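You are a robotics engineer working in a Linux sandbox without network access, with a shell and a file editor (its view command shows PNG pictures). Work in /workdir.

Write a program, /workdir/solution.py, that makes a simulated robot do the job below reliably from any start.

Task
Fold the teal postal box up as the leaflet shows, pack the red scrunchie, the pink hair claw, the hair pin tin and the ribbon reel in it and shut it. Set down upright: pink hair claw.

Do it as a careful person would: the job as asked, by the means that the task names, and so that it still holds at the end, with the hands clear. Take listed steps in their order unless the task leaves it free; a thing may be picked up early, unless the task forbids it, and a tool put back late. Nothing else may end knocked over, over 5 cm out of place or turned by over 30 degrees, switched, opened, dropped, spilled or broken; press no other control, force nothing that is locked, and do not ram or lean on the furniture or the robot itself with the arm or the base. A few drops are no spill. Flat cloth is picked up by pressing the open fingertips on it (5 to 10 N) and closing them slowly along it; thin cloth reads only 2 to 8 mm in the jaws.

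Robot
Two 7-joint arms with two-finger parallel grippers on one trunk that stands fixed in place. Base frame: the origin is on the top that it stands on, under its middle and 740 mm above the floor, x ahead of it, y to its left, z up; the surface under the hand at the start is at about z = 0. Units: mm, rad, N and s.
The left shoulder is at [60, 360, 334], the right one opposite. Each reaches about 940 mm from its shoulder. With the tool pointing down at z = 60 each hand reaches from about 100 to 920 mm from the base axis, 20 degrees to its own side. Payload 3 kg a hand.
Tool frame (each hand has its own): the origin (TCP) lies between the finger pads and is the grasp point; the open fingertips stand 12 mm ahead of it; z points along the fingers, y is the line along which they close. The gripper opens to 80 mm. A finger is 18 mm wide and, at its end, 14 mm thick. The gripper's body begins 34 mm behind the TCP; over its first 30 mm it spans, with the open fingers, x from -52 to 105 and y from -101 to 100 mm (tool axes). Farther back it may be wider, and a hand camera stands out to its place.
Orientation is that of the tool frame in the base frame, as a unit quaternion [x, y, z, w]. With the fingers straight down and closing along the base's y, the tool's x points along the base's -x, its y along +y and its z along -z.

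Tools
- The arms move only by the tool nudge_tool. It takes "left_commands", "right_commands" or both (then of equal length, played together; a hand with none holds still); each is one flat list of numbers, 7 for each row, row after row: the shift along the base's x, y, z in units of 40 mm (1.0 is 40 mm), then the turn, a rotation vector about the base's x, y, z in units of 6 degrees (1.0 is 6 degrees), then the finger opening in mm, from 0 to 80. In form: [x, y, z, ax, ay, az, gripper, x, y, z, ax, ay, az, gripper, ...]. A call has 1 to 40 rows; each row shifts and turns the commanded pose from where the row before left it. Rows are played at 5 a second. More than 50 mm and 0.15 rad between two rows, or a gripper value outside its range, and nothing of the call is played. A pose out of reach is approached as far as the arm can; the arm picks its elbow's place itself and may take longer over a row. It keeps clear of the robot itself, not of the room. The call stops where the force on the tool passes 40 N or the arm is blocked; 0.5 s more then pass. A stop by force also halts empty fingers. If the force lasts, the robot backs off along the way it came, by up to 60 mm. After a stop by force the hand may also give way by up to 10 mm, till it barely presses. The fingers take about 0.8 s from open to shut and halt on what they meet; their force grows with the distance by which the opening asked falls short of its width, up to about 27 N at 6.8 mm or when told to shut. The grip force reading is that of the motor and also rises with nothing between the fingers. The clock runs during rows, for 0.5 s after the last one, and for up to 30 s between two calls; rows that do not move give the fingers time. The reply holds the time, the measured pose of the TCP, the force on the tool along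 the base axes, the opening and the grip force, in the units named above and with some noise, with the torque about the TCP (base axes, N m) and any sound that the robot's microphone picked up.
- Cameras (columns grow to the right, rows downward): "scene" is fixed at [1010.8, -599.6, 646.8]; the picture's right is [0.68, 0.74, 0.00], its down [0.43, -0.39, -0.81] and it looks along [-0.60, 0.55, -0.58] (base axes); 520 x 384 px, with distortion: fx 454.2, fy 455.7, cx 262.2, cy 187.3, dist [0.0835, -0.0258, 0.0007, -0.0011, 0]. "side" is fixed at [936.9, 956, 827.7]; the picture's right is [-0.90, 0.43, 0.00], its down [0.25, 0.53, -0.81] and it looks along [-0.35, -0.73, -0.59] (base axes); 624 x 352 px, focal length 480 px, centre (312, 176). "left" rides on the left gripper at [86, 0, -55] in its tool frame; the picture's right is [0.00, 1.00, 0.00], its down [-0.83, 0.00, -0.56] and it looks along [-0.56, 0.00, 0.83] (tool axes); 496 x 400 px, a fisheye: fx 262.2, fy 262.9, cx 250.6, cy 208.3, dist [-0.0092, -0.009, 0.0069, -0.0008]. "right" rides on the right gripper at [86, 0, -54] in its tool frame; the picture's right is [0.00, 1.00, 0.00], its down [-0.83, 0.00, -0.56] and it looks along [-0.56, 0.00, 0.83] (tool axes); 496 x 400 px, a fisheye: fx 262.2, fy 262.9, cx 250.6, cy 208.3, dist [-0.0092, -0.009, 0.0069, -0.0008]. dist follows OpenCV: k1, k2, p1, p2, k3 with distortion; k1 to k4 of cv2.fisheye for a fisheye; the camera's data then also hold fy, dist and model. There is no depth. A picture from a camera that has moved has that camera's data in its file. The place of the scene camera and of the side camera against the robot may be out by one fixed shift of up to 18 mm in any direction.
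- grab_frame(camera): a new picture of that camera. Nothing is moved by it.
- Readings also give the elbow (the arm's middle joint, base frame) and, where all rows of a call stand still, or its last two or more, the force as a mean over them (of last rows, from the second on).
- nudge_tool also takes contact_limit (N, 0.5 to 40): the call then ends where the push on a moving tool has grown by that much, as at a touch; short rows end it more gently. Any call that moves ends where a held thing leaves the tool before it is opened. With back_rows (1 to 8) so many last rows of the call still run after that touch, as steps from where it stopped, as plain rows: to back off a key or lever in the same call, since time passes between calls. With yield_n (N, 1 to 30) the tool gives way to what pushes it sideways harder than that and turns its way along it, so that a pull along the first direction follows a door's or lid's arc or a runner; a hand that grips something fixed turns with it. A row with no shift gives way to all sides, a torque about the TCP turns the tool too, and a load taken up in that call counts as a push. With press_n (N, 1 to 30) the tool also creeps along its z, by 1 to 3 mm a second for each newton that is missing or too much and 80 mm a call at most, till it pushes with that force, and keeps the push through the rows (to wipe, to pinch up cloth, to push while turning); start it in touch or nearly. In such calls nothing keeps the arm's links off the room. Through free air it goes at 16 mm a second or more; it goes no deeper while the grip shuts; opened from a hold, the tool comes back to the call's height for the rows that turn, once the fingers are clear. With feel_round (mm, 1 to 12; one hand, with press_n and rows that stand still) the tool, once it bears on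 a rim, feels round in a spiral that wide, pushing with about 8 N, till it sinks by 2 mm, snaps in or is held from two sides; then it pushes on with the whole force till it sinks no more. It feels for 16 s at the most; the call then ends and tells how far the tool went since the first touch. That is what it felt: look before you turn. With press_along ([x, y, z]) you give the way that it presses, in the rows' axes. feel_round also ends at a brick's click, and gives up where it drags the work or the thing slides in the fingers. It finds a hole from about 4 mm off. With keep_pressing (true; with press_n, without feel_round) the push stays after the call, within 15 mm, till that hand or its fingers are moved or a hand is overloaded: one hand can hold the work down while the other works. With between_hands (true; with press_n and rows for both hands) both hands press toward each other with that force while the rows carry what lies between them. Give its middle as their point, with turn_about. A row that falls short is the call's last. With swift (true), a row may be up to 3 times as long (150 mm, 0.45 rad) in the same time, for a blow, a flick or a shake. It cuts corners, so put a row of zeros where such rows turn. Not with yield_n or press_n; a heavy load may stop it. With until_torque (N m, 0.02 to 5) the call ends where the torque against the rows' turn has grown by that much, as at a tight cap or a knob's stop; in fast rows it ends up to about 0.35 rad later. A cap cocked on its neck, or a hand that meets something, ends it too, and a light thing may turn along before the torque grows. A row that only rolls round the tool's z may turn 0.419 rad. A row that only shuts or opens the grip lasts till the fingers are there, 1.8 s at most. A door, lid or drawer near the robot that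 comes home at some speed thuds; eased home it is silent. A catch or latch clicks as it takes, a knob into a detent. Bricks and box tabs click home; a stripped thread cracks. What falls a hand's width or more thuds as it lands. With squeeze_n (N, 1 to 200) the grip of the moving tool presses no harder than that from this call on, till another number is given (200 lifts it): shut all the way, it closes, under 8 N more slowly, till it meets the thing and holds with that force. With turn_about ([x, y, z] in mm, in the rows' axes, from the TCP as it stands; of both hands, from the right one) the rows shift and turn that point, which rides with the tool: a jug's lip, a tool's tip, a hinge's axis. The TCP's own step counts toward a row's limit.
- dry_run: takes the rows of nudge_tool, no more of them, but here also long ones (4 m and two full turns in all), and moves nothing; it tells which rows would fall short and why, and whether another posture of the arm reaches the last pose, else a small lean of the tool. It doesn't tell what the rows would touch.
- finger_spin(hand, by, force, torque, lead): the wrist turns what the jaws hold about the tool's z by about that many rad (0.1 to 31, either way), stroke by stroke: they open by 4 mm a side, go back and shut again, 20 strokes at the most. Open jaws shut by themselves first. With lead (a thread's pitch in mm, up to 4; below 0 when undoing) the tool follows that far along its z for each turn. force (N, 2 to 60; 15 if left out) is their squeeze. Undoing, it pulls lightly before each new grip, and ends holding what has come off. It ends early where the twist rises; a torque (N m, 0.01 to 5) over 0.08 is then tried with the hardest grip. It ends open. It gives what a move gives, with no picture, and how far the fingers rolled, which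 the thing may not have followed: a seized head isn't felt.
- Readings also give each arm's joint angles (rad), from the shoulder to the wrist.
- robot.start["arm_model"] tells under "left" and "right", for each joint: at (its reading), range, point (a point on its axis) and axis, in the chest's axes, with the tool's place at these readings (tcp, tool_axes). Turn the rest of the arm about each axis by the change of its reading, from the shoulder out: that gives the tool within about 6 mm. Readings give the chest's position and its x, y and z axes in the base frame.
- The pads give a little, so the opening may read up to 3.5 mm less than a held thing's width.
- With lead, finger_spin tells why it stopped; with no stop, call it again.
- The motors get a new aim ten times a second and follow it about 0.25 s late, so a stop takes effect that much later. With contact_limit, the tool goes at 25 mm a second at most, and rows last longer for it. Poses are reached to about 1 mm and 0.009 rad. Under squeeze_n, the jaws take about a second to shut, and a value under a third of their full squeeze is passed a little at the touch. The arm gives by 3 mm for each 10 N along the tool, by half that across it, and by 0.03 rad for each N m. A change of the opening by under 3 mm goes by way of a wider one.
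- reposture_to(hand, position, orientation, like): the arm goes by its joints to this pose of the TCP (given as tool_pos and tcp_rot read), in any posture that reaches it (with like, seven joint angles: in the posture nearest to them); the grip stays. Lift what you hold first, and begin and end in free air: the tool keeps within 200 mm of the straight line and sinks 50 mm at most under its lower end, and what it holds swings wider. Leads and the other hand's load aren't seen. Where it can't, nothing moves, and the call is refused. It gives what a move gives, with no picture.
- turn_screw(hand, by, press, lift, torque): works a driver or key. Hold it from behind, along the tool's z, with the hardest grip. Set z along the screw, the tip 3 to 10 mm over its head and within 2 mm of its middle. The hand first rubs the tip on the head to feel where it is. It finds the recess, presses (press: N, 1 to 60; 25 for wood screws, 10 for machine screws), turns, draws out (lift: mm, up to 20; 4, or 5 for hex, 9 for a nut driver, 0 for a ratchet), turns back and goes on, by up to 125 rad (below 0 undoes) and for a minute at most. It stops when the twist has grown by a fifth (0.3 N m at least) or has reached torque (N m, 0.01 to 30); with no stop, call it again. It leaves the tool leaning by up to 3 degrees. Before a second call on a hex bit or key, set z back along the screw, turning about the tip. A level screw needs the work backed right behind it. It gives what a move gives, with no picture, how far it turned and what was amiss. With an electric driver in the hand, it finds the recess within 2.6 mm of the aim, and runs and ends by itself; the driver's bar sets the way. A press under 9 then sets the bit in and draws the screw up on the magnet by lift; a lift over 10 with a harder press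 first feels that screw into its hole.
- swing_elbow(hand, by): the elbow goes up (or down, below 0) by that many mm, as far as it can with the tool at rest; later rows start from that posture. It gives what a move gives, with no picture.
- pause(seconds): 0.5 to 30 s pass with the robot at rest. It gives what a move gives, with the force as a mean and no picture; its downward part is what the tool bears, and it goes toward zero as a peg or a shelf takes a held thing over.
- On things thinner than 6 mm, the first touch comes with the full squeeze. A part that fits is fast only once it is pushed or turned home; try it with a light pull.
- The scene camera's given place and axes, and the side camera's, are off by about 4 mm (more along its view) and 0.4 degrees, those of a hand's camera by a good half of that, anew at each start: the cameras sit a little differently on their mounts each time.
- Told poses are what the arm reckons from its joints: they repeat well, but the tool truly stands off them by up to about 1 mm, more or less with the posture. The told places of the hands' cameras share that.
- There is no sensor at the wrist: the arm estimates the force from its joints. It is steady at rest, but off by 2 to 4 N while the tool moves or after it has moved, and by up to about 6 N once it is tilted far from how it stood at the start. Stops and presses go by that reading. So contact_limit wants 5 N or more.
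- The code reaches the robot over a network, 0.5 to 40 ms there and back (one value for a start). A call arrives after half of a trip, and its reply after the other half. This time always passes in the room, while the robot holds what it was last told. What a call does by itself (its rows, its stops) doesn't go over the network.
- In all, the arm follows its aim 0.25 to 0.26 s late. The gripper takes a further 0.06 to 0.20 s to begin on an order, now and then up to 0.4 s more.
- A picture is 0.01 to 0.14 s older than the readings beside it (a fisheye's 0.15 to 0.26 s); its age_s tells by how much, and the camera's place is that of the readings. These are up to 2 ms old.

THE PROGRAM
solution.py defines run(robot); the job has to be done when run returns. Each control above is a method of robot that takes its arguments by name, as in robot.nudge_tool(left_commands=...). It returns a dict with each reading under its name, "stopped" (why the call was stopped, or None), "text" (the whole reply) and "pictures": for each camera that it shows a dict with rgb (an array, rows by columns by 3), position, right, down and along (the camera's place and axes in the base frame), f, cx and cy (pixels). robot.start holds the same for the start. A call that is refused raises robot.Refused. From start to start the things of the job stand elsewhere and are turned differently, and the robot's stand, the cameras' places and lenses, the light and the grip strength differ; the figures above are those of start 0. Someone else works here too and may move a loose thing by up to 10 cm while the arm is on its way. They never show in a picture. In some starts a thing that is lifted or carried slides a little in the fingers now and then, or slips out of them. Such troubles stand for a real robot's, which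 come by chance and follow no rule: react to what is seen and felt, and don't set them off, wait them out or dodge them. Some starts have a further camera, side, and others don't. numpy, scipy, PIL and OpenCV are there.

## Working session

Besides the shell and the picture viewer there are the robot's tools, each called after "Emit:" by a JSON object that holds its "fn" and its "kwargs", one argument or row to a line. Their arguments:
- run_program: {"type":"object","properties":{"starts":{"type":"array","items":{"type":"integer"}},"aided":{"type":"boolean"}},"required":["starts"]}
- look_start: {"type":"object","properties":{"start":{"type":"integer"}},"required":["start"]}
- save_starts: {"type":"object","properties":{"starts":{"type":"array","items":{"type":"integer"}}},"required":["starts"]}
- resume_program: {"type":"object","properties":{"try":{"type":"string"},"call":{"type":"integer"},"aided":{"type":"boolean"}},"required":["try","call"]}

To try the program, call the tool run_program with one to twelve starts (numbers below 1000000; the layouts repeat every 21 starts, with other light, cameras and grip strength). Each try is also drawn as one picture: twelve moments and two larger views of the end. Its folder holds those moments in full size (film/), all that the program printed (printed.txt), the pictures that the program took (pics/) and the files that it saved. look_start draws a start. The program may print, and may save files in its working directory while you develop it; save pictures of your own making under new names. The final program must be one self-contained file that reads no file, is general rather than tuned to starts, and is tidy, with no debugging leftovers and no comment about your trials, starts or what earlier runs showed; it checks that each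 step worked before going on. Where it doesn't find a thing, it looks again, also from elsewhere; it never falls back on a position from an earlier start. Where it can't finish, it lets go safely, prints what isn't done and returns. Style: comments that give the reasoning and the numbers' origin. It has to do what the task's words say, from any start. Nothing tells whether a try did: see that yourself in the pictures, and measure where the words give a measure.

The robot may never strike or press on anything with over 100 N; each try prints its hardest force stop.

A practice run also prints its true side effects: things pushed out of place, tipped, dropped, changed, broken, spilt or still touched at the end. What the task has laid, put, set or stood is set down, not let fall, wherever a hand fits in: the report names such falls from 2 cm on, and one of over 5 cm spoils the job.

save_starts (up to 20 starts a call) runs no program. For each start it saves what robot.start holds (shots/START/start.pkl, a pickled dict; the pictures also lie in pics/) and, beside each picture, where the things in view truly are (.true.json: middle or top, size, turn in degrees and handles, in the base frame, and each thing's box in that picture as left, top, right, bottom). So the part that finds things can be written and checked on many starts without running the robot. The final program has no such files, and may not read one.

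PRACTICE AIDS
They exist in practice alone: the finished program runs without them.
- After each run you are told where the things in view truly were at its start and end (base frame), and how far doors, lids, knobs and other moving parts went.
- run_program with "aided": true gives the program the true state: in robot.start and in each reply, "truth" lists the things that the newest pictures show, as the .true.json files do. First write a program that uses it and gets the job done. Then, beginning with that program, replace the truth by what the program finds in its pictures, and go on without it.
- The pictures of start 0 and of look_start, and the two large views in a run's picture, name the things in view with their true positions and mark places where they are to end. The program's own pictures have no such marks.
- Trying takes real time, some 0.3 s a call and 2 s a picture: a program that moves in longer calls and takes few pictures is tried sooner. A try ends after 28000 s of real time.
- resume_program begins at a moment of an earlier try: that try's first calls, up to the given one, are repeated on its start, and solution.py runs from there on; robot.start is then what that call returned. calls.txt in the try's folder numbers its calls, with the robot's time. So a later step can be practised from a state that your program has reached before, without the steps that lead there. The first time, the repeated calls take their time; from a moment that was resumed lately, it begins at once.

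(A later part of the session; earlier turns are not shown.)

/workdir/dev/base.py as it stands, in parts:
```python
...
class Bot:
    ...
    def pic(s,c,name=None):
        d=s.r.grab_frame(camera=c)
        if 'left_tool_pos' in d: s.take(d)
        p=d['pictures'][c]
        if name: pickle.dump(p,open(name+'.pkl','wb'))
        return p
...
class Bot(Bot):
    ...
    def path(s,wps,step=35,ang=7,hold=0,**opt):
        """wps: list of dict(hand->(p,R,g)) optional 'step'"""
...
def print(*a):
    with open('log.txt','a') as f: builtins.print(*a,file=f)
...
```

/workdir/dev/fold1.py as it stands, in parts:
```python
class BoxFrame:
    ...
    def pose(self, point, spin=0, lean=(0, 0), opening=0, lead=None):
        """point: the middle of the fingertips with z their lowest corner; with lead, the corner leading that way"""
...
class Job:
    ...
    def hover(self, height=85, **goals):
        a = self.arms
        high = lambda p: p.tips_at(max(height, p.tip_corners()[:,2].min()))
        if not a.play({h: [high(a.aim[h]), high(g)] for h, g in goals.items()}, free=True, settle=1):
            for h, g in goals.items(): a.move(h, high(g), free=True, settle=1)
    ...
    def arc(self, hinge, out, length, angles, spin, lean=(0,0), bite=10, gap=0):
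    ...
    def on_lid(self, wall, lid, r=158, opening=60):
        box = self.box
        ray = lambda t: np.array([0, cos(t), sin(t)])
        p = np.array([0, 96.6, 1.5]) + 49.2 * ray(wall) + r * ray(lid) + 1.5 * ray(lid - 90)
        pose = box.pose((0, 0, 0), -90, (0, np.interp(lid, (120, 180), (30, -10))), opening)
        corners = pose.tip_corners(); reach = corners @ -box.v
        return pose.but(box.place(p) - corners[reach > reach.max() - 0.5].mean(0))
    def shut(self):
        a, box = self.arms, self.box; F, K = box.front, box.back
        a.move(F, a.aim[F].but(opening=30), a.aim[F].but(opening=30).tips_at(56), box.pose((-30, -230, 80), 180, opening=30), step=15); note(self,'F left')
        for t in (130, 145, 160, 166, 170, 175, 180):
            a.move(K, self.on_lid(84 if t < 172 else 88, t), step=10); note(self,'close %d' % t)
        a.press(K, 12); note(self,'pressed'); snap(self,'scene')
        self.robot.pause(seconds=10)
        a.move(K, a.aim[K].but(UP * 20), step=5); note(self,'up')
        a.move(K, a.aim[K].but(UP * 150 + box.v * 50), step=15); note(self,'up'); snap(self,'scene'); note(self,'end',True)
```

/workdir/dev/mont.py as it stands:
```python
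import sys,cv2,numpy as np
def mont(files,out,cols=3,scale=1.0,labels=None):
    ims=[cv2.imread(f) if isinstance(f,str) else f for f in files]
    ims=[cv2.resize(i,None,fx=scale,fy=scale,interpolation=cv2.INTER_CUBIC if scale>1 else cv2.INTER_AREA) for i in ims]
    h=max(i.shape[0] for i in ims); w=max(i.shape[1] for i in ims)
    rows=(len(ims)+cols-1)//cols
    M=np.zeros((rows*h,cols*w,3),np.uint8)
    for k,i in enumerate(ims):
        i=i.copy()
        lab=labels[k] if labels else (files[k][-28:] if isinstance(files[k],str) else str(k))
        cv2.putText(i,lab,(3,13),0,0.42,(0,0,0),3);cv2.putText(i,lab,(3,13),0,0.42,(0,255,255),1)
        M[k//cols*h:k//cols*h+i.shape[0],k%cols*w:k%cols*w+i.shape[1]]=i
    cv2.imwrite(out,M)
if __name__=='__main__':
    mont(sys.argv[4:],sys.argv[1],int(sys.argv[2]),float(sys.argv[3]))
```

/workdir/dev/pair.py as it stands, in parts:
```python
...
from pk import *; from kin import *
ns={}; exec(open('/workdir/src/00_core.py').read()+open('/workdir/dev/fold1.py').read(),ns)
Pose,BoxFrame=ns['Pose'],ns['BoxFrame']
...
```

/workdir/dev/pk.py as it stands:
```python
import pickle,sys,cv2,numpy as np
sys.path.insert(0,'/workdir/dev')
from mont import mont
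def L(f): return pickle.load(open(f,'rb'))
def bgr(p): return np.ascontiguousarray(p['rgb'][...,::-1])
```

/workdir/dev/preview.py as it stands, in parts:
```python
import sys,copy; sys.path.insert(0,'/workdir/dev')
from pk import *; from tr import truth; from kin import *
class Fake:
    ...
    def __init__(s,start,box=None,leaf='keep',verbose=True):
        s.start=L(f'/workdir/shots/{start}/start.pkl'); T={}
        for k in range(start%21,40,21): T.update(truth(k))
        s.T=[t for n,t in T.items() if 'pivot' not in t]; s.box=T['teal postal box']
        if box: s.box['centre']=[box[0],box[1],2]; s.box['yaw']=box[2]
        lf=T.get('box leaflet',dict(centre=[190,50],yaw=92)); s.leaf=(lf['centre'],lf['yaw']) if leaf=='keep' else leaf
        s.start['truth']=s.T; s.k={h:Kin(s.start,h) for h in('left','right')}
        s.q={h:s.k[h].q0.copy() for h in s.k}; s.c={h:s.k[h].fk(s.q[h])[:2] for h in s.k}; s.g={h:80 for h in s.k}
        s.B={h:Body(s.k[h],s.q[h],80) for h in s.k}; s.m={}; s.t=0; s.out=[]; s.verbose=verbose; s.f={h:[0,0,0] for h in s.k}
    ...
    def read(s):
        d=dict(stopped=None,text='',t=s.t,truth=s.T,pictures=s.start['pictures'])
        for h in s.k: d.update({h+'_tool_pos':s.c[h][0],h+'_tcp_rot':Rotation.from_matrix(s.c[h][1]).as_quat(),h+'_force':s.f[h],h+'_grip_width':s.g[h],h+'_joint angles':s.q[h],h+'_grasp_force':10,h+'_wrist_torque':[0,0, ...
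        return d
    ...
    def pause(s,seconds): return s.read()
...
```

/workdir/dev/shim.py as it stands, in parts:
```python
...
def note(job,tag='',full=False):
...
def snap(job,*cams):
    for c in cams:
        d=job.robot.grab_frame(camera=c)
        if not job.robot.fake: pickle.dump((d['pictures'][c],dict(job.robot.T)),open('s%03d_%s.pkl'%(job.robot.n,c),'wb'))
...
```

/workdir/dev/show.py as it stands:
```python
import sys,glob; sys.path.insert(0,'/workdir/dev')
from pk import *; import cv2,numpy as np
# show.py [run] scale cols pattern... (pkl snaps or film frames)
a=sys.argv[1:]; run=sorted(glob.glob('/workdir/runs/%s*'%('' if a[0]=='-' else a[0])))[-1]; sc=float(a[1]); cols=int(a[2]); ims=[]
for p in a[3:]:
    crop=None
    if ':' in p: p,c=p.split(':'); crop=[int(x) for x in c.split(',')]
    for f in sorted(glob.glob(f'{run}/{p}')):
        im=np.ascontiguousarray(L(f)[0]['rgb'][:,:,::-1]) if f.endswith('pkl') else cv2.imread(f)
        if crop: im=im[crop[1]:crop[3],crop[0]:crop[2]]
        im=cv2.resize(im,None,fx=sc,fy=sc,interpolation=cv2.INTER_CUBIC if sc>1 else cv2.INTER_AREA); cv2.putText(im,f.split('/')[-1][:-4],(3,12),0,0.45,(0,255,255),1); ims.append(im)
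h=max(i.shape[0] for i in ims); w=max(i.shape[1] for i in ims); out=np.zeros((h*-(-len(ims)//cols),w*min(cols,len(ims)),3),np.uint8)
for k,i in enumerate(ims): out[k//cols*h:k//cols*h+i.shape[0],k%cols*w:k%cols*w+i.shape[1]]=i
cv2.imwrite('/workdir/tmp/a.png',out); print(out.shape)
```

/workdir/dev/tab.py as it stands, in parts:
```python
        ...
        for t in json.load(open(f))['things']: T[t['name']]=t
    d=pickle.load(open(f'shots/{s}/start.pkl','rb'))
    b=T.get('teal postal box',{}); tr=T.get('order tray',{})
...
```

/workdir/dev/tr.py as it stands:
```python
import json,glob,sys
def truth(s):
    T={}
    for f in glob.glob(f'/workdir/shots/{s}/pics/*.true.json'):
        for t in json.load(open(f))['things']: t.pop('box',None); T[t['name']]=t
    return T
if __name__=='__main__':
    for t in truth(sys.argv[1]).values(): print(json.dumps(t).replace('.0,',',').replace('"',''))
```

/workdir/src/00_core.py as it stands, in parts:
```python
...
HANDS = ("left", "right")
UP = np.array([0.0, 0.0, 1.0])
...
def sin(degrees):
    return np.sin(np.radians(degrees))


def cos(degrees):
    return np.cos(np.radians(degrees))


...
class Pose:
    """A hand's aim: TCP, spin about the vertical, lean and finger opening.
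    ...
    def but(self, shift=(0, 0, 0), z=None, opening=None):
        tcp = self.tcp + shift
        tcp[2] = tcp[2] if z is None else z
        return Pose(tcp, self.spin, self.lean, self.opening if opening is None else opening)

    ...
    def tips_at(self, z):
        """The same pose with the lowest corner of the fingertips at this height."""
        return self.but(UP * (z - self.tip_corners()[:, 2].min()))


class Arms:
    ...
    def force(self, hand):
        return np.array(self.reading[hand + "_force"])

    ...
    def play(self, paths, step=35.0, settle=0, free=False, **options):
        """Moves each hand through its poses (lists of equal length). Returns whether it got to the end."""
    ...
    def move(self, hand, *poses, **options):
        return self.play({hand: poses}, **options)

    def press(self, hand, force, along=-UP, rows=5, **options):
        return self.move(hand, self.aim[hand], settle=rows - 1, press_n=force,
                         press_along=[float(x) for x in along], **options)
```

View /workdir/tmp/a.png

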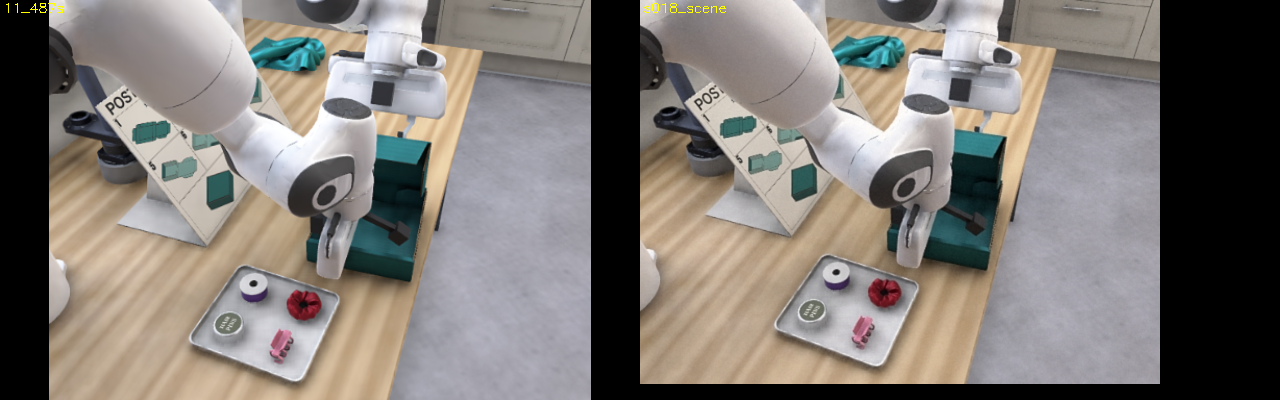

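```bash
cd /workdir && python3 - <<'E'
s=open('dev/fold1.py').read()
s=s[:s.index("    def shut")]+'''    def behind_lid(self, angles):
        return [p.but(opening=60) for p in self.arc((0, 96.6, 1.5), (0, 1, 0), 228, angles, -90, (0, 30), bite=20)]
    def let_lid_go(self):
        a, box = self.arms, self.box; F, K = box.front, box.back
        self.robot.pause(seconds=8)
        a.move(K, *self.behind_lid(range(105, 39, -5)), step=25); note(self,'lid free')
        a.move(F, a.aim[F].but(opening=30), a.aim[F].but(opening=30).tips_at(80), step=15, free=True); note(self,'F left')
    def shut(self):
        self.locate()
        a, box = self.arms, self.box; F, K = box.front, box.back
        stop = box.pose((0, -92, 57), 90, (0, -35), 60, lead=(0, 1, 0))
        self.hover(**{F: stop}); a.move(F, stop.but(UP * 4), step=15); a.move(F, stop.but(-UP * 3), step=1.5); note(self,'stop')
        a.move(K, *self.behind_lid(range(45, 111, 5)), step=25); note(self,'upright')
        for t in (130, 145, 160, 166, 170, 174, 177):
            a.move(K, self.on_lid(84 if t < 172 else 88, t), step=10); note(self,'close %d' % t)
            if a.force(K)[2] > 12: break
        a.press(K, 12); note(self,'pressed'); snap(self,'scene')
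        self.robot.pause(seconds=10)
        a.move(K, a.aim[K].but(UP * 20), step=5); note(self,'up')
        a.move(K, a.aim[K].but(UP * 150 + box.v * 50), step=15); note(self,'up'); snap(self,'scene'); note(self,'end',True)
'''
open('dev/fold1.py','w').write(s)
E
dev/mk <<'E'
    job.let_lid_go(); job.shut()
E
```

```text
(no output)
```

Emit:
{"fn": "resume_program", "kwargs": {
  "try": "061_start4",
  "call": 210,
  "aided": true
}}

```text
start 4: the program ran to its end; ended at 533 s after 18 calls; force stops 0; side effects: post box front is still touched; post box roll is still touched; picture: runs/063_start4/film.png
truly, at the start (base frame, mm): teal postal box middle [526.0, 61.0, 2.0], turned 5.0 degrees; red scrunchie middle [495.0, -223.0, 14.0], its own corners [[517.0, -240.0, 14.0], [516.0, -204.0, 13.0], [472.0, -204.0, 13.0], [471.0, -238.0, 14.0]], 73% lying open; teal postal box inside top [526.0, 63.0, 3.0], turned 5.0 degrees; pink hair claw middle [491.0, -305.0, 19.0], turned 87.0 degrees; hair pin tin middle [401.0, -301.0, 14.0], turned 87.0 degrees; ribbon reel middle [405.0, -219.0, 15.0], turned 87.0 degrees; teal postal box right side middle [642.0, 71.0, 2.0], turned to 0.0 degrees (shut 90.0, open 0.0); teal postal box right back ear middle [632.0, 191.0, 2.0], turned to 0.0 degrees (shut 90.0, open 0.0); teal postal box back wall middle [516.0, 182.0, 2.0], turned to -0.0 degrees (shut 90.0, open 0.0); teal postal box right front ear middle [652.0, -51.0, 2.0], turned to -0.0 degrees (shut 90.0, open 0.0); teal postal box front wall middle [536.0, -60.0, 2.0], turned to -0.0 degrees (shut 90.0, open 0.0); order tray middle [448.0, -262.0, 6.0], turned 87.0 degrees; teal postal box right lid wing middle [612.0, 310.0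, 2.0], turned to 0.0 degrees (shut 90.0, open 0.0); teal postal box wall top middle [539.0, -87.0, 2.0], turned to -0.0 degrees (shut 90.0, open 0.0); teal postal box left side middle [411.0, 52.0, 2.0], turned to 0.0 degrees (shut 90.0, open 0.0); teal postal box lid middle [507.0, 298.0, 2.0], turned to 0.0 degrees (shut 90.0, open 0.0)
truly, at the end (base frame, mm): teal postal box middle [547.0, -17.0, 2.0], turned 4.0 degrees; red scrunchie middle [495.0, -223.0, 14.0], its own corners [[517.0, -240.0, 14.0], [516.0, -204.0, 13.0], [472.0, -204.0, 13.0], [471.0, -238.0, 14.0]], 73% lying open; pink hair claw middle [491.0, -305.0, 19.0], turned 87.0 degrees; hair pin tin middle [401.0, -301.0, 14.0], turned 87.0 degrees; ribbon reel middle [405.0, -219.0, 15.0], turned 87.0 degrees; teal postal box wall top middle [554.0, -110.0, 51.0], turned to 87.9 degrees (shut 90.0, open 0.0); teal postal box front wall middle [554.0, -114.0, 26.0], turned to 89.4 degrees (shut 90.0, open 0.0); teal postal box inner wall middle [554.0, -107.0, 27.0], turned to 91.3 degrees (shut 90.0, open 0.0); teal postal box lid flap middle [540.0, 81.0, 218.0], turned to 95.8 degrees (shut 90.0, open 0.0); teal postal box left side middle [456.0, -24.0, 26.0], turned to 90.4 degrees (shut 90.0, open 0.0); teal postal box right side middle [639.0, -10.0, 26.0], turned to 89.1 degrees (shut 90.0, open 0.0); teal postal box lid middle [538.0, 106.0, 130.0], turned to 45.2 degrees (shut 90.0, open 0.0); order tray middle [448.0, -262.0, 6.0], turned 87.0 degrees; teal postal box right lid wing middle [625.0, 93.0, 132.0], turned to 94.4 degrees (shut 90.0, open 0.0); teal postal box left lid wing middle [452.0, 81.0, 132.0], turned to 88.0 degrees (shut 90.0, open 0.0); teal postal box left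 back ear middle [477.0, 71.0, 26.0], turned to 89.8 degrees (shut 90.0, open 0.0)
truly, parts that move: teal postal box right side turns from 90 (shut) to 0 (open) degrees: 0 at the start, 0 to 89.1 on the way, 89.1 at the end; teal postal box right back ear turns from 90 (shut) to 0 (open) degrees: 0 at the start, 0 to 0 on the way, 0 at the end; teal postal box back wall turns from 90 (shut) to 0 (open) degrees: -0 at the start, -0 to 90.6 on the way, 89.8 at the end; teal postal box right front ear turns from 90 (shut) to 0 (open) degrees: -0 at the start, -0 to -0 on the way, -0 at the end; teal postal box front wall turns from 90 (shut) to 0 (open) degrees: -0 at the start, -0 to 89.6 on the way, 89.4 at the end; teal postal box right lid wing turns from 90 (shut) to 0 (open) degrees: 0 at the start, 0 to 94.5 on the way, 94.4 at the end; teal postal box wall top turns from 90 (shut) to 0 (open) degrees: -0 at the start, -0 to 88.8 on the way, 87.9 at the end; teal postal box left side turns from 90 (shut) to 0 (open) degrees: 0 at the start, 0 to 90.5 on the way, 90.4 at the end
```

```bash
cd /workdir && dev/log | grep -v -E ' (held|table|edge) '| cut -c1-190; python3 dev/show.py - 1.2 2 's0*'
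```

```text
#2 t499 lid free box 547 -17 4.1 LS90 RS89 FW90 WT89 IW92 BW38 LID15 LW88 RW94 FL95 |F -30 -94 28.5 f -1 2 1 g9 |K -0 270 124.4 f -0 -2 1 g60
#3 t501 F left box 547 -17 4.1  |F -30 -94 80.4 f -2 1 0 g30 |K -0 270 124.5 f 1 -2 0 g60
#6 t507 stop box 547 -17 4.1  |F -0 -99 50.4 f -1 4 7 g60 |K -0 270 124.6 f -1 -1 0 g60
#7 t511 upright box 547 -17 4.1 BW89 LID27 |F -0 -99 50.2 f -1 3 6 g60 |K -0 34 192.4 f 0 -1 1 g60
#8 t512 close 130 box 547 -17 4.1 BW90 LID38 |F -0 -99 50.1 f -1 1 7 g60 |K 0 10 168.1 f -1 -1 0 g60
#9 t514 close 145 box 547 -17 4.1 LID54 |F -0 -99 50.0 f -1 1 6 g60 |K 1 -18 139.5 f -0 -1 0 g60
#10 t515 close 160 box 547 -17 4.1 LID69 |F -0 -99 50.0 f -1 2 6 g60 |K 0 -37 105.4 f -0 -1 2 g60
#11 t516 close 166 box 547 -17 4.1 LID76 |F -0 -99 50.0 f -2 1 7 g60 |K 0 -42 89.1 f -1 -1 -0 g60
#12 t517 close 170 box 547 -18 4.1 LID77 |F 0 -100 50.1 f -1 0 5 g60 |K 1 -43 86.0 f -5 7 13 g60
#13 t518 pressed box 547 -18 4.1 LID78 FL96 |F 0 -100 49.9 f -2 -2 4 g60 |K 1 -45 84.0 f -2 3 8 g60
#16 t530 up box 547 -17 4.1 LID73 |F -0 -99 50.2 f -0 0 5 g60 |K 0 -44 100.3 f 1 -1 -0 g60
#17 t533 up box 547 -17 4.1 BW47 LID45 |F -0 -99 50.1 f 0 0 4 g60 |K 0 5 249.9 f 1 -1 -0 g60
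#18 t533 end box 547 -17 4.1 LS90 RS89 FW89 WT88 IW91 BW47 LID45 LW88 RW94 FL96 |F -0 -99 50.1 f 0 0 4 g60 |K 0 5 249.9 f 1 -1 -0 g60
(461, 1248, 3)
```

```bash
cd /workdir && python3 - <<'E'
s=open('dev/fold1.py').read()
old=s[s.index("        for t in (130, 145"):s.index("        a.press(K, 12); note(self,'pressed')")]
s=s.replace(old,"""        a.move(K, *[self.on_lid(90, t) for t in (125, 135, 145, 155, 162, 166)], step=12); note(self,'close')
        tuck = box.pose((0, -81, 67), 90, (0, -35), 60, lead=(0, 1, 0))
        a.move(F, tuck.but(-box.v * 14), tuck, step=3); note(self,'tuck')
        a.move(K, self.on_lid(90, 170.5), step=2); note(self,'in')
        a.move(F, tuck.but(-box.v * 40), step=10); note(self,'F off')
        for t in (174, 177, 179):
            a.move(K, self.on_lid(90, t), step=3); note(self,'close %d' % t)
            if a.force(K)[2] > 12: break
""")
open('dev/fold1.py','w').write(s)
E
dev/mk <<'E'
    job.let_lid_go(); job.shut()
E
```

```text
(no output)
```

Emit:
{"fn": "resume_program", "kwargs": {
  "try": "061_start4",
  "call": 210,
  "aided": true
}}

```text
start 4: the program ran to its end; ended at 540 s after 20 calls; force stops 0; side effects: none; picture: runs/064_start4/film.png
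truly, at the start (base frame, mm): teal postal box middle [526.0, 61.0, 2.0], turned 5.0 degrees; red scrunchie middle [495.0, -223.0, 14.0], its own corners [[517.0, -240.0, 14.0], [516.0, -204.0, 13.0], [472.0, -204.0, 13.0], [471.0, -238.0, 14.0]], 73% lying open; teal postal box inside top [526.0, 63.0, 3.0], turned 5.0 degrees; pink hair claw middle [491.0, -305.0, 19.0], turned 87.0 degrees; hair pin tin middle [401.0, -301.0, 14.0], turned 87.0 degrees; ribbon reel middle [405.0, -219.0, 15.0], turned 87.0 degrees; teal postal box right side middle [642.0, 71.0, 2.0], turned to 0.0 degrees (shut 90.0, open 0.0); teal postal box right back ear middle [632.0, 191.0, 2.0], turned to 0.0 degrees (shut 90.0, open 0.0); teal postal box back wall middle [516.0, 182.0, 2.0], turned to -0.0 degrees (shut 90.0, open 0.0); teal postal box right front ear middle [652.0, -51.0, 2.0], turned to -0.0 degrees (shut 90.0, open 0.0); teal postal box front wall middle [536.0, -60.0, 2.0], turned to -0.0 degrees (shut 90.0, open 0.0); order tray middle [448.0, -262.0, 6.0], turned 87.0 degrees; teal postal box right lid wing middle [612.0, 310.0, 2.0], turned to 0.0 degrees (shut 90.0, open 0.0); teal postal box wall top middle [539.0, -87.0, 2.0], turned to -0.0 degrees (shut 90.0, open 0.0); teal postal box left side middle [411.0, 52.0, 2.0], turned to 0.0 degrees (shut 90.0, open 0.0); teal postal box lid middle [507.0, 298.0, 2.0], turned to 0.0 degrees (shut 90.0, open 0.0)
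truly, at the end (base frame, mm): teal postal box middle [546.0, -23.0, 2.0], turned 4.0 degrees; red scrunchie middle [495.0, -223.0, 14.0], its own corners [[517.0, -240.0, 14.0], [516.0, -204.0, 13.0], [472.0, -204.0, 13.0], [471.0, -238.0, 14.0]], 73% lying open; pink hair claw middle [491.0, -305.0, 19.0], turned 87.0 degrees; hair pin tin middle [401.0, -301.0, 14.0], turned 87.0 degrees; ribbon reel middle [405.0, -219.0, 15.0], turned 87.0 degrees; teal postal box wall top middle [553.0, -117.0, 51.0], turned to 87.9 degrees (shut 90.0, open 0.0); teal postal box front wall middle [553.0, -120.0, 26.0], turned to 89.4 degrees (shut 90.0, open 0.0); teal postal box inner wall middle [553.0, -113.0, 27.0], turned to 91.3 degrees (shut 90.0, open 0.0); teal postal box lid flap middle [552.0, -106.0, 32.0], turned to 97.0 degrees (shut 90.0, open 0.0); teal postal box lid middle [546.0, -17.0, 51.0], turned to 90.6 degrees (shut 90.0, open 0.0); teal postal box right lid wing middle [632.0, -15.0, 32.0], turned to 94.4 degrees (shut 90.0, open 0.0); teal postal box left lid wing middle [459.0, -27.0, 32.0], turned to 88.0 degrees (shut 90.0, open 0.0); teal postal box right side middle [638.0, -17.0, 26.0], turned to 89.4 degrees (shut 90.0, open 0.0); order tray middle [448.0, -262.0, 6.0], turned 87.0 degrees; teal postal box back wall middle [540.0, 74.0, 26.0], turned to 88.9 degrees (shut 90.0, open 0.0); teal postal box right back ear middle [604.0, 74.0, 26.0], turned to 89.5 degrees (shut 90.0, open 0.0)
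truly, parts that move: teal postal box right side turns from 90 (shut) to 0 (open) degrees: 0 at the start, 0 to 89.4 on the way, 89.4 at the end; teal postal box right back ear turns from 90 (shut) to 0 (open) degrees: 0 at the start, 0 to 89.5 on the way, 89.5 at the end; teal postal box back wall turns from 90 (shut) to 0 (open) degrees: -0 at the start, -0 to 90.5 on the way, 88.9 at the end; teal postal box right front ear turns from 90 (shut) to 0 (open) degrees: -0 at the start, -0 to -0 on the way, -0 at the end; teal postal box front wall turns from 90 (shut) to 0 (open) degrees: -0 at the start, -0 to 89.6 on the way, 89.4 at the end; teal postal box right lid wing turns from 90 (shut) to 0 (open) degrees: 0 at the start, 0 to 94.5 on the way, 94.4 at the end; teal postal box wall top turns from 90 (shut) to 0 (open) degrees: -0 at the start, -0 to 88.8 on the way, 87.9 at the end; teal postal box left side turns from 90 (shut) to 0 (open) degrees: 0 at the start, 0 to 90.5 on the way, 90.4 at the end
```

```bash
cd /workdir && dev/log | grep -v -E ' (held|table|edge) '| cut -c1-190; python3 dev/show.py - 1.2 2 's0*'
```

```text
#2 t499 lid free box 547 -17 4.1 LS90 RS89 FW90 WT89 IW92 BW38 LID15 LW88 RW94 FL95 |F -30 -94 28.5 f -1 2 1 g9 |K -0 270 124.4 f -0 -2 1 g60
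#3 t501 F left box 547 -17 4.1  |F -30 -94 80.0 f -2 1 1 g30 |K -0 270 124.5 f 1 -2 -0 g60
#6 t507 stop box 547 -17 4.1  |F 0 -99 50.1 f -1 4 7 g60 |K -0 270 124.6 f -1 -1 -0 g60
#7 t511 upright box 547 -17 4.1 BW89 LID27 |F 0 -99 50.0 f -0 3 7 g60 |K 1 35 192.4 f -0 -1 1 g60
#8 t514 close box 547 -17 4.1 BW90 LID75 |F 0 -100 49.8 f -0 1 8 g60 |K 1 -48 91.0 f -0 2 1 g60
#9 t517 tuck box 547 -17 4.1  |F 1 -95 61.1 f -2 -13 -3 g60 |K 3 -44 91.1 f -1 13 4 g60
#10 t519 in box 548 -18 4.1 LID76 |F 1 -96 56.5 f 1 -19 -19 g60 |K 3 -45 87.2 f -4 21 20 g60
#11 t520 F off box 546 -22 4.1 LID80 FL96 |F 1 -123 62.0 f -1 3 -1 g60 |K 1 -46 79.0 f -0 -1 2 g60
#12 t521 close 174 box 546 -23 4.0 LID84 |F 1 -123 61.7 f -1 3 1 g60 |K 2 -47 69.6 f 0 -1 -1 g60
#13 t522 close 177 box 546 -23 4.0 LID87 |F 2 -123 61.7 f -1 3 0 g60 |K 1 -48 61.1 f -1 -1 0 g60
#14 t524 close 179 box 546 -23 4.1 LID89 |F 1 -123 61.2 f -2 3 0 g60 |K 1 -48 55.8 f -1 -1 -0 g60
#15 t525 pressed box 547 -23 4.1 LID92 FL97 |F 0 -122 61.6 f -1 3 1 g60 |K 1 -48 47.9 f -2 2 11 g60
#18 t537 up box 546 -23 4.0 BW89 LID91 |F 1 -122 61.4 f -1 3 -1 g60 |K 2 -47 62.0 f 0 -2 1 g60
#19 t540 up box 546 -23 4.0  |F 1 -122 61.4 f -1 2 -0 g60 |K 1 2 211.5 f -0 -0 -2 g60
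#20 t540 end box 546 -23 4.0 LS90 RS89 FW89 WT88 IW91 BW89 LID91 LW88 RW94 FL97 |F 1 -122 61.4 f -1 2 -0 g60 |K 1 2 211.5 f -0 -0 -2 g60
(461, 1248, 3)
```

```bash
cd /workdir && python3 - <<'E'
import sys; sys.path.insert(0,'dev')
from pk import *; import cv2, numpy as np
ims=[]
for s in range(21):
    im=L(f'shots/{s}/start.pkl')['pictures']['scene']['rgb'][:,:,::-1]
    im=cv2.resize(im,(300,215),interpolation=cv2.INTER_AREA).copy(); cv2.putText(im,str(s),(3,18),0,0.6,(0,255,255),2); ims.append(im)
ims=[i for k,i in enumerate(ims) if k!=4]
cv2.imwrite('tmp/a.png',np.vstack([np.hstack(ims[i*5:i*5+5]) for i in range(4)]))
E
cat dev/base.py | head -50
```

```text
import numpy as np, cv2, time, pickle, json
from scipy.spatial.transform import Rotation as Rot
np.set_printoptions(precision=1, suppress=True, linewidth=200)
HANDS=('left','right')
def unit(v):
    v=np.asarray(v,float); return v/np.linalg.norm(v)
def frame(z,y=None,x=None):
    z=unit(z)
    if y is not None:
        y=np.asarray(y,float); y=unit(y-z*(y@z)); x=np.cross(y,z)
    else:
        x=np.asarray(x,float); x=unit(x-z*(x@z)); y=np.cross(z,x)
    return np.column_stack([x,y,z])
def rot(axis,deg): return Rot.from_rotvec(unit(axis)*np.radians(deg)).as_matrix()
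DOWN=frame([0,0,-1],[0,1,0])
class Bot:
    def __init__(s,robot):
        s.r=robot; s.T={}; s.grip={h:robot.start[h+'_grip_width'] for h in HANDS}; s.take(robot.start)
    def take(s,d):
        s.d=d
        tr=d.get('truth')
        if tr:
            for t in (tr['things'] if isinstance(tr,dict) and 'things' in tr else tr): s.T[t['name'].replace('teal postal box ','')]=t
        return d
    def pose(s,h): return np.array(s.d[h+'_tool_pos'],float),Rot.from_quat(s.d[h+'_tcp_rot']).as_matrix()
    def go(s,step=35,ang=7,**kw):
        opt={k:v for k,v in kw.items() if k not in HANDS}
        tg={h:kw[h] for h in HANDS if h in kw}
        n=1; D={}
        for h,(p,R,g) in tg.items():
            p0,R0=s.pose(h); dp=np.asarray(p,float)-p0; dr=np.degrees(Rot.from_matrix(R@R0.T).as_rotvec())
            n=max(n,int(np.ceil(np.linalg.norm(dp)/step)),int(np.ceil(np.linalg.norm(dr)/ang))); D[h]=(dp,dr,g)
        k=0
        while k<n:
            m=min(40,n-k); k+=m
            d=s.take(s.r.nudge_tool(**{h+'_commands':[*(dp/n/40),*(dr/n/6),g]*m for h,(dp,dr,g) in D.items()},**opt))
            if d['stopped']: print('STOP',d['stopped']); break
        return d
    def pic(s,c,name=None):
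        d=s.r.grab_frame(camera=c)
        if 'left_tool_pos' in d: s.take(d)
        p=d['pictures'][c]
        if name: pickle.dump(p,open(name+'.pkl','wb'))
        return p
def project(pic,P):
    P=np.asarray(P,float)-pic['position']
    x,y,z=P@pic['right'],P@pic['down'],P@pic['along']
    k=pic.get('dist'); model=pic.get('model')
    if model=='fisheye':
        r=np.hypot(x,y)+1e-9; th=np.arctan2(r,z); t2=th*th
```

View /workdir/tmp/a.png

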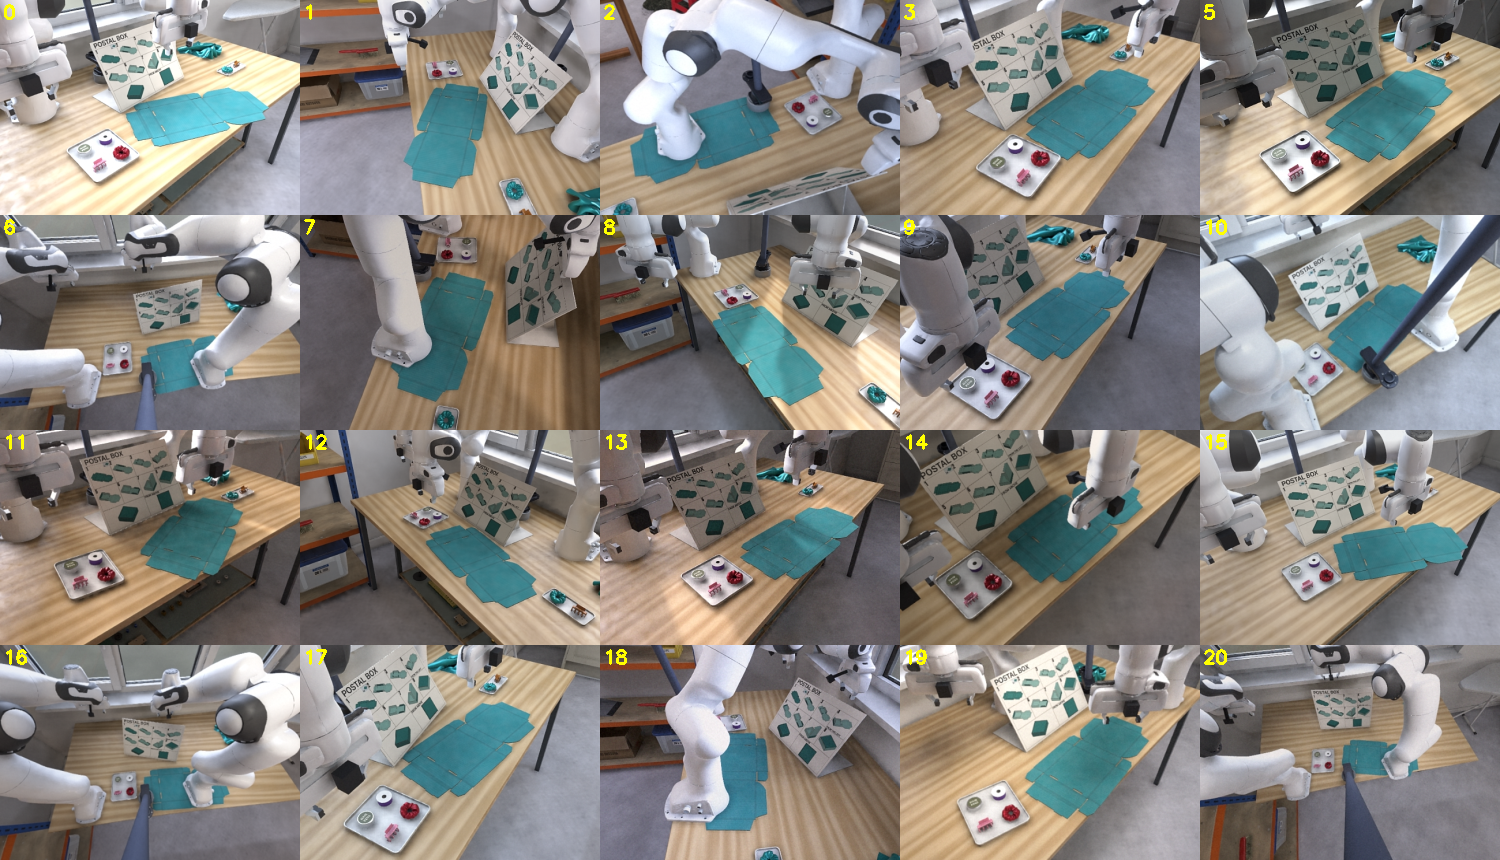

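```bash
cd /workdir && dev/mk <<'E'
    def eye(p,spin):
        q=Pose((0,0,0),spin,34*np.array([cos(spin),sin(spin)]),80)
        return q.but(np.array(p)-q.axes@[86,0,-55])
    a.play({h:[a.aim[h].but(z=400)] for h in HANDS})
    a.play({'left':[eye((330,200,540),0)],'right':[eye((330,-200,540),0)]},settle=1); note(job,'A'); snap(job,*HANDS)
    a.play({'left':[eye((520,260,520),-90)],'right':[eye((520,-260,520),90)]},settle=1); note(job,'B'); snap(job,*HANDS)
E
python3 dev/preview.py 4 2 8 19 0; python3 - <<'E'
import sys; sys.path.insert(0,'/workdir/dev')
from tr import truth; from pk import *
for k in range(21):
    T={}; 
    for j in range(k,40,21): T.update(truth(j))
    s=L(f'/workdir/shots/{k}/start.pkl')
    f=lambda n:(T[n]['centre'][:2],T[n].get('yaw')) if n in T else None
    print(k,*[str(f(n)).replace('.0','') for n in('teal postal box','box leaflet','order tray')],*[[int(x) for x in s[h+'_tool_pos']] for h in('left','right')])
E
```

```text
4 t=7 
2 t=7 
8 t=7 
19 t=7 
0 t=7 
0 ([460, 44], -23) None ([431, -299], 90) [485, -11, 323] [451, -465, 304]
1 ([465, 89], -25) None ([449, -260], 89) [663, -17, 234] [445, -375, 293]
2 ([70, -178], 177) ([470, -99], -98) None [445, 469, 342] [552, 88, 336]
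3 ([458, 33], -3) ([195, 17], 92) ([429, -267], 95) [619, 39, 326] [379, -426, 333]
4 ([526, 61], 5) None ([448, -262], 87) [624, 105, 316] [408, -424, 338]
5 ([462, 61], 10) None ([440, -266], 90) [607, 27, 333] [475, -389, 283]
6 ([65, -174], -175) ([408, -185], -81) None [519, 401, 294] [558, -43, 333]
7 ([178, -178], 171) ([484, -72], -85) None [477, 316, 276] [523, -112, 277]
8 ([536, 65], -48) ([331, 374], 49) None [613, 297, 289] [591, -314, 234]
9 ([480, 69], -8) None ([452, -295], 89) [641, 81, 286] [528, -402, 258]
10 ([173, -111], -165) ([445, -103], -79) None [474, 446, 308] [584, -57, 325]
11 ([503, 98], 25) None ([433, -285], 82) [567, 58, 261] [521, -426, 330]
12 ([430, 73], -6) None ([420, -282], 98) [558, -44, 265] [379, -510, 241]
13 ([537, 45], -7) None ([438, -280], 81) [591, -27, 332] [425, -492, 293]
14 ([496, 85], 2) None ([443, -262], 92) [653, 38, 282] [563, -413, 335]
15 ([507, 38], -28) None ([415, -271], 85) [599, 6, 263] [460, -499, 342]
16 ([52, -193], 178) ([390, -84], -106) None [580, 271, 259] [526, -195, 245]
17 ([461, 63], -10) None ([428, -279], 93) [518, 72, 327] [510, -425, 338]
18 ([173, -123], 172) ([519, -65], -72) None [516, 429, 247] [683, -12, 246]
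19 ([490, -102], 48) None ([649, -401], 118) [544, -7, 271] [461, -488, 296]
20 ([117, -178], 164) ([502, -61], -97) None [444, 539, 271] [672, -5, 270]
```

Emit:
{"fn": "run_program", "kwargs": {
  "starts": [0,2,8,19],
  "aided": true
}}

```text
start 0: the program ran to its end; ended at 8 s after 7 calls; force stops 0; side effects: none; picture: runs/065_start0/film.png
truly, at the start (base frame, mm): teal postal box middle [460.0, 44.0, 2.0], turned -23.0 degrees; red scrunchie middle [477.0, -258.0, 14.0], its own corners [[499.0, -275.0, 14.0], [497.0, -239.0, 13.0], [453.0, -241.0, 13.0], [454.0, -274.0, 14.0]], 71% lying open; teal postal box inside top [461.0, 46.0, 3.0], turned -23.0 degrees; pink hair claw middle [476.0, -340.0, 19.0], turned 90.0 degrees; hair pin tin middle [386.0, -340.0, 14.0], turned 90.0 degrees; ribbon reel middle [387.0, -258.0, 15.0], turned 90.0 degrees; teal postal box right side middle [567.0, -2.0, 2.0], turned to 0.0 degrees (shut 90.0, open 0.0); teal postal box front wall middle [412.0, -67.0, 2.0], turned to -0.0 degrees (shut 90.0, open 0.0); teal postal box right front ear middle [518.0, -114.0, 2.0], turned to -0.0 degrees (shut 90.0, open 0.0); teal postal box wall top middle [401.0, -93.0, 2.0], turned to -0.0 degrees (shut 90.0, open 0.0); order tray middle [431.0, -299.0, 6.0], turned 90.0 degrees; teal postal box inner wall middle [390.0, -118.0, 2.0], turned to 0.0 degrees (shut 90.0, open 0.0); teal postal box left side middle [353.0, 90.0, 2.0], turned to 0.0 degrees (shut 90.0, open 0.0); teal postal box back wall middle [508.0, 156.0, 2.0], turned to -0.0 degrees (shut 90.0, open 0.0); teal postal box right back ear middle [614.0, 109.0, 2.0], turned to 0.0 degrees (shut 90.0, open 0.0); teal postal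 box left front ear middle [305.0, -22.0, 2.0], turned to -0.0 degrees (shut 90.0, open 0.0)
truly, at the end (base frame, mm): teal postal box middle [460.0, 44.0, 2.0], turned -23.0 degrees; red scrunchie middle [477.0, -258.0, 14.0], its own corners [[499.0, -275.0, 14.0], [497.0, -239.0, 13.0], [453.0, -241.0, 13.0], [454.0, -274.0, 14.0]], 71% lying open; teal postal box inside top [461.0, 46.0, 3.0], turned -23.0 degrees; pink hair claw middle [476.0, -340.0, 19.0], turned 90.0 degrees; hair pin tin middle [386.0, -340.0, 14.0], turned 90.0 degrees; ribbon reel middle [387.0, -258.0, 15.0], turned 90.0 degrees; teal postal box lid middle [554.0, 262.0, 2.0], turned to 0.0 degrees (shut 90.0, open 0.0); teal postal box back wall middle [508.0, 156.0, 2.0], turned to -0.0 degrees (shut 90.0, open 0.0); teal postal box right front ear middle [518.0, -114.0, 2.0], turned to -0.0 degrees (shut 90.0, open 0.0); teal postal box left lid wing middle [458.0, 307.0, 2.0], turned to 0.0 degrees (shut 90.0, open 0.0); order tray middle [431.0, -299.0, 6.0], turned 90.0 degrees; teal postal box left back ear middle [401.0, 201.0, 2.0], turned to 0.0 degrees (shut 90.0, open 0.0); teal postal box right lid wing middle [653.0, 223.0, 2.0], turned to 0.0 degrees (shut 90.0, open 0.0); teal postal box right back ear middle [614.0, 109.0, 2.0], turned to 0.0 degrees (shut 90.0, open 0.0)
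truly, parts that move: teal postal box right side turns from 90 (shut) to 0 (open) degrees: 0 at the start, 0 to 0 on the way, 0 at the end; teal postal box front wall turns from 90 (shut) to 0 (open) degrees: -0 at the start, -0 to -0 on the way, -0 at the end; teal postal box right front ear turns from 90 (shut) to 0 (open) degrees: -0 at the start, -0 to -0 on the way, -0 at the end; teal postal box wall top turns from 90 (shut) to 0 (open) degrees: -0 at the start, -0 to -0 on the way, -0 at the end; teal postal box inner wall turns from 90 (shut) to 0 (open) degrees: 0 at the start, 0 to 0 on the way, 0 at the end; teal postal box left side turns from 90 (shut) to 0 (open) degrees: 0 at the start, 0 to 0 on the way, 0 at the end; teal postal box back wall turns from 90 (shut) to 0 (open) degrees: -0 at the start, -0 to -0 on the way, -0 at the end; teal postal box right back ear turns from 90 (shut) to 0 (open) degrees: 0 at the start, 0 to 0 on the way, 0 at the end

start 2: the program ran to its end; ended at 8 s after 7 calls; force stops 0; side effects: none; picture: runs/065_start2/film.png
truly, at the start (base frame, mm): teal postal box middle [70.0, -178.0, 2.0], turned 177.0 degrees; red scrunchie middle [102.0, 140.0, 14.0], its own corners [[78.0, 154.0, 14.0], [85.0, 118.0, 13.0], [128.0, 125.0, 13.0], [123.0, 159.0, 14.0]], 71% lying open; teal postal box inside top [70.0, -179.0, 3.0], turned 177.0 degrees; pink hair claw middle [93.0, 221.0, 19.0], turned -83.0 degrees; hair pin tin middle [182.0, 232.0, 14.0], turned -83.0 degrees; ribbon reel middle [192.0, 150.0, 15.0], turned -83.0 degrees; box leaflet middle [470.0, -99.0, 133.0], turned -98.0 degrees
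truly, at the end (base frame, mm): teal postal box middle [70.0, -178.0, 2.0], turned 177.0 degrees; red scrunchie middle [102.0, 140.0, 14.0], its own corners [[78.0, 154.0, 14.0], [85.0, 118.0, 13.0], [128.0, 125.0, 13.0], [123.0, 159.0, 14.0]], 71% lying open; teal postal box inside top [70.0, -179.0, 3.0], turned 177.0 degrees; pink hair claw middle [93.0, 221.0, 19.0], turned -83.0 degrees; hair pin tin middle [182.0, 232.0, 14.0], turned -83.0 degrees; ribbon reel middle [192.0, 150.0, 15.0], turned -83.0 degrees; box leaflet middle [470.0, -99.0, 133.0], turned -98.0 degrees

start 8: the program ran to its end; ended at 8 s after 7 calls; force stops 0; side effects: none; picture: runs/065_start8/film.png
truly, at the start (base frame, mm): teal postal box middle [536.0, 65.0, 2.0], turned -48.0 degrees; red scrunchie middle [340.0, -91.0, 14.0], its own corners [[344.0, -119.0, 14.0], [368.0, -91.0, 13.0], [336.0, -62.0, 13.0], [312.0, -87.0, 14.0]], 70% lying open; teal postal box inside top [537.0, 66.0, 3.0], turned -48.0 degrees; pink hair claw middle [282.0, -149.0, 19.0], turned 45.0 degrees; hair pin tin middle [218.0, -86.0, 14.0], turned 45.0 degrees; ribbon reel middle [276.0, -28.0, 15.0], turned 45.0 degrees; teal postal box left lid wing middle [645.0, 305.0, 2.0], turned to 0.0 degrees (shut 90.0, open 0.0); teal postal box left back ear middle [549.0, 232.0, 2.0], turned to 0.0 degrees (shut 90.0, open 0.0); teal postal box lid middle [713.0, 223.0, 2.0], turned to 0.0 degrees (shut 90.0, open 0.0); teal postal box right front ear middle [522.0, -103.0, 2.0], turned to -0.0 degrees (shut 90.0, open 0.0); teal postal box back wall middle [626.0, 146.0, 2.0], turned to -0.0 degrees (shut 90.0, open 0.0); teal postal box lid flap middle [796.0, 297.0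, 2.0], turned to 0.0 degrees (shut 90.0, open 0.0); box leaflet middle [331.0, 374.0, 133.0], turned 49.0 degrees; teal postal box left side middle [459.0, 152.0, 2.0], turned to 0.0 degrees (shut 90.0, open 0.0); teal postal box right lid wing middle [786.0, 146.0, 2.0], turned to 0.0 degrees (shut 90.0, open 0.0); teal postal box right side middle [613.0, -22.0, 2.0], turned to -0.0 degrees (shut 90.0, open 0.0)
truly, at the end (base frame, mm): teal postal box middle [536.0, 65.0, 2.0], turned -48.0 degrees; red scrunchie middle [340.0, -91.0, 14.0], its own corners [[344.0, -119.0, 14.0], [368.0, -91.0, 13.0], [336.0, -62.0, 13.0], [312.0, -87.0, 14.0]], 70% lying open; teal postal box inside top [537.0, 66.0, 3.0], turned -48.0 degrees; pink hair claw middle [282.0, -149.0, 19.0], turned 45.0 degrees; hair pin tin middle [218.0, -86.0, 14.0], turned 45.0 degrees; ribbon reel middle [276.0, -28.0, 15.0], turned 45.0 degrees; box leaflet middle [331.0, 374.0, 133.0], turned 49.0 degrees; teal postal box left back ear middle [549.0, 232.0, 2.0], turned to 0.0 degrees (shut 90.0, open 0.0); teal postal box left side middle [459.0, 152.0, 2.0], turned to 0.0 degrees (shut 90.0, open 0.0); teal postal box right front ear middle [522.0, -103.0, 2.0], turned to -0.0 degrees (shut 90.0, open 0.0); teal postal box back wall middle [626.0, 146.0, 2.0], turned to -0.0 degrees (shut 90.0, open 0.0)
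truly, parts that move: teal postal box left lid wing turns from 90 (shut) to 0 (open) degrees: 0 at the start, 0 to 0 on the way, 0 at the end; teal postal box left back ear turns from 90 (shut) to 0 (open) degrees: 0 at the start, 0 to 0 on the way, 0 at the end; teal postal box lid turns from 90 (shut) to 0 (open) degrees: 0 at the start, 0 to 0 on the way, 0 at the end; teal postal box right front ear turns from 90 (shut) to 0 (open) degrees: -0 at the start, -0 to -0 on the way, -0 at the end; teal postal box back wall turns from 90 (shut) to 0 (open) degrees: -0 at the start, -0 to -0 on the way, -0 at the end; teal postal box lid flap turns from 90 (shut) to 0 (open) degrees: 0 at the start, 0 to 0 on the way, 0 at the end; teal postal box left side turns from 90 (shut) to 0 (open) degrees: 0 at the start, 0 to 0 on the way, 0 at the end; teal postal box right lid wing turns from 90 (shut) to 0 (open) degrees: 0 at the start, 0 to 0 on the way, 0 at the end

start 19: the program ran to its end; ended at 8 s after 7 calls; force stops 0; side effects: none; picture: runs/065_start19/film.png
truly, at the start (base frame, mm): teal postal box middle [490.0, -102.0, 2.0], turned 48.0 degrees; red scrunchie middle [670.0, -343.0, 14.0], its own corners [[698.0, -348.0, 14.0], [678.0, -317.0, 13.0], [641.0, -339.0, 13.0], [657.0, -369.0, 14.0]], 73% lying open; teal postal box inside top [489.0, -101.0, 3.0], turned 48.0 degrees; pink hair claw middle [708.0, -416.0, 19.0], turned 118.0 degrees; hair pin tin middle [628.0, -458.0, 14.0], turned 118.0 degrees; ribbon reel middle [590.0, -385.0, 15.0], turned 118.0 degrees; teal postal box right side middle [567.0, -16.0, 2.0], turned to 0.0 degrees (shut 90.0, open 0.0); teal postal box right back ear middle [477.0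, 65.0, 2.0], turned to 0.0 degrees (shut 90.0, open 0.0); teal postal box right front ear middle [658.0, -98.0, 2.0], turned to -0.0 degrees (shut 90.0, open 0.0); teal postal box back wall middle [400.0, -21.0, 2.0], turned to -0.0 degrees (shut 90.0, open 0.0); teal postal box front wall middle [580.0, -183.0, 2.0], turned to -0.0 degrees (shut 90.0, open 0.0); teal postal box wall top middle [601.0, -202.0, 2.0], turned to -0.0 degrees (shut 90.0, open 0.0); teal postal box right lid wing middle [382.0, 138.0, 2.0], turned to 0.0 degrees (shut 90.0, open 0.0); teal postal box left side middle [412.0, -189.0, 2.0], turned to 0.0 degrees (shut 90.0, open 0.0); teal postal box inner wall middle [621.0, -220.0, 2.0], turned to 0.0 degrees (shut 90.0, open 0.0); order tray middle [649.0, -401.0, 6.0], turned 118.0 degrees
truly, at the end (base frame, mm): teal postal box middle [490.0, -102.0, 2.0], turned 48.0 degrees; red scrunchie middle [670.0, -343.0, 14.0], its own corners [[698.0, -348.0, 14.0], [678.0, -317.0, 13.0], [641.0, -339.0, 13.0], [657.0, -369.0, 14.0]], 73% lying open; teal postal box inside top [489.0, -101.0, 3.0], turned 48.0 degrees; pink hair claw middle [708.0, -416.0, 19.0], turned 118.0 degrees; hair pin tin middle [628.0, -458.0, 14.0], turned 118.0 degrees; ribbon reel middle [590.0, -385.0, 15.0], turned 118.0 degrees; teal postal box left front ear middle [504.0, -270.0, 2.0], turned to -0.0 degrees (shut 90.0, open 0.0); teal postal box front wall middle [580.0, -183.0, 2.0], turned to -0.0 degrees (shut 90.0, open 0.0); teal postal box wall top middle [601.0, -202.0, 2.0], turned to -0.0 degrees (shut 90.0, open 0.0); teal postal box inner wall middle [621.0, -220.0, 2.0], turned to 0.0 degrees (shut 90.0, open 0.0); teal postal box left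 side middle [412.0, -189.0, 2.0], turned to 0.0 degrees (shut 90.0, open 0.0)
truly, parts that move: teal postal box right side turns from 90 (shut) to 0 (open) degrees: 0 at the start, 0 to 0 on the way, 0 at the end; teal postal box right back ear turns from 90 (shut) to 0 (open) degrees: 0 at the start, 0 to 0 on the way, 0 at the end; teal postal box right front ear turns from 90 (shut) to 0 (open) degrees: -0 at the start, -0 to -0 on the way, -0 at the end; teal postal box back wall turns from 90 (shut) to 0 (open) degrees: -0 at the start, -0 to -0 on the way, -0 at the end; teal postal box front wall turns from 90 (shut) to 0 (open) degrees: -0 at the start, -0 to -0 on the way, -0 at the end; teal postal box wall top turns from 90 (shut) to 0 (open) degrees: -0 at the start, -0 to -0 on the way, -0 at the end; teal postal box right lid wing turns from 90 (shut) to 0 (open) degrees: 0 at the start, 0 to 0 on the way, 0 at the end; teal postal box left side turns from 90 (shut) to 0 (open) degrees: 0 at the start, 0 to 0 on the way, 0 at the end
```

```bash
cd /workdir; python3 - <<'E'
import sys,glob; sys.path.insert(0,'dev')
from pk import *; import cv2, numpy as np
R=sorted(glob.glob('runs/*'))[-4:]; print(R)
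cv2.imwrite('tmp/a.png',np.vstack([np.hstack([cv2.resize(L(f)[0]['rgb'][:,:,::-1],None,fx=.72,fy=.72,interpolation=cv2.INTER_AREA) for f in sorted(glob.glob(r+'/s0*.pkl'))]) for r in R]))
E
```

```text
['runs/065_start0', 'runs/065_start19', 'runs/065_start2', 'runs/065_start8']
```

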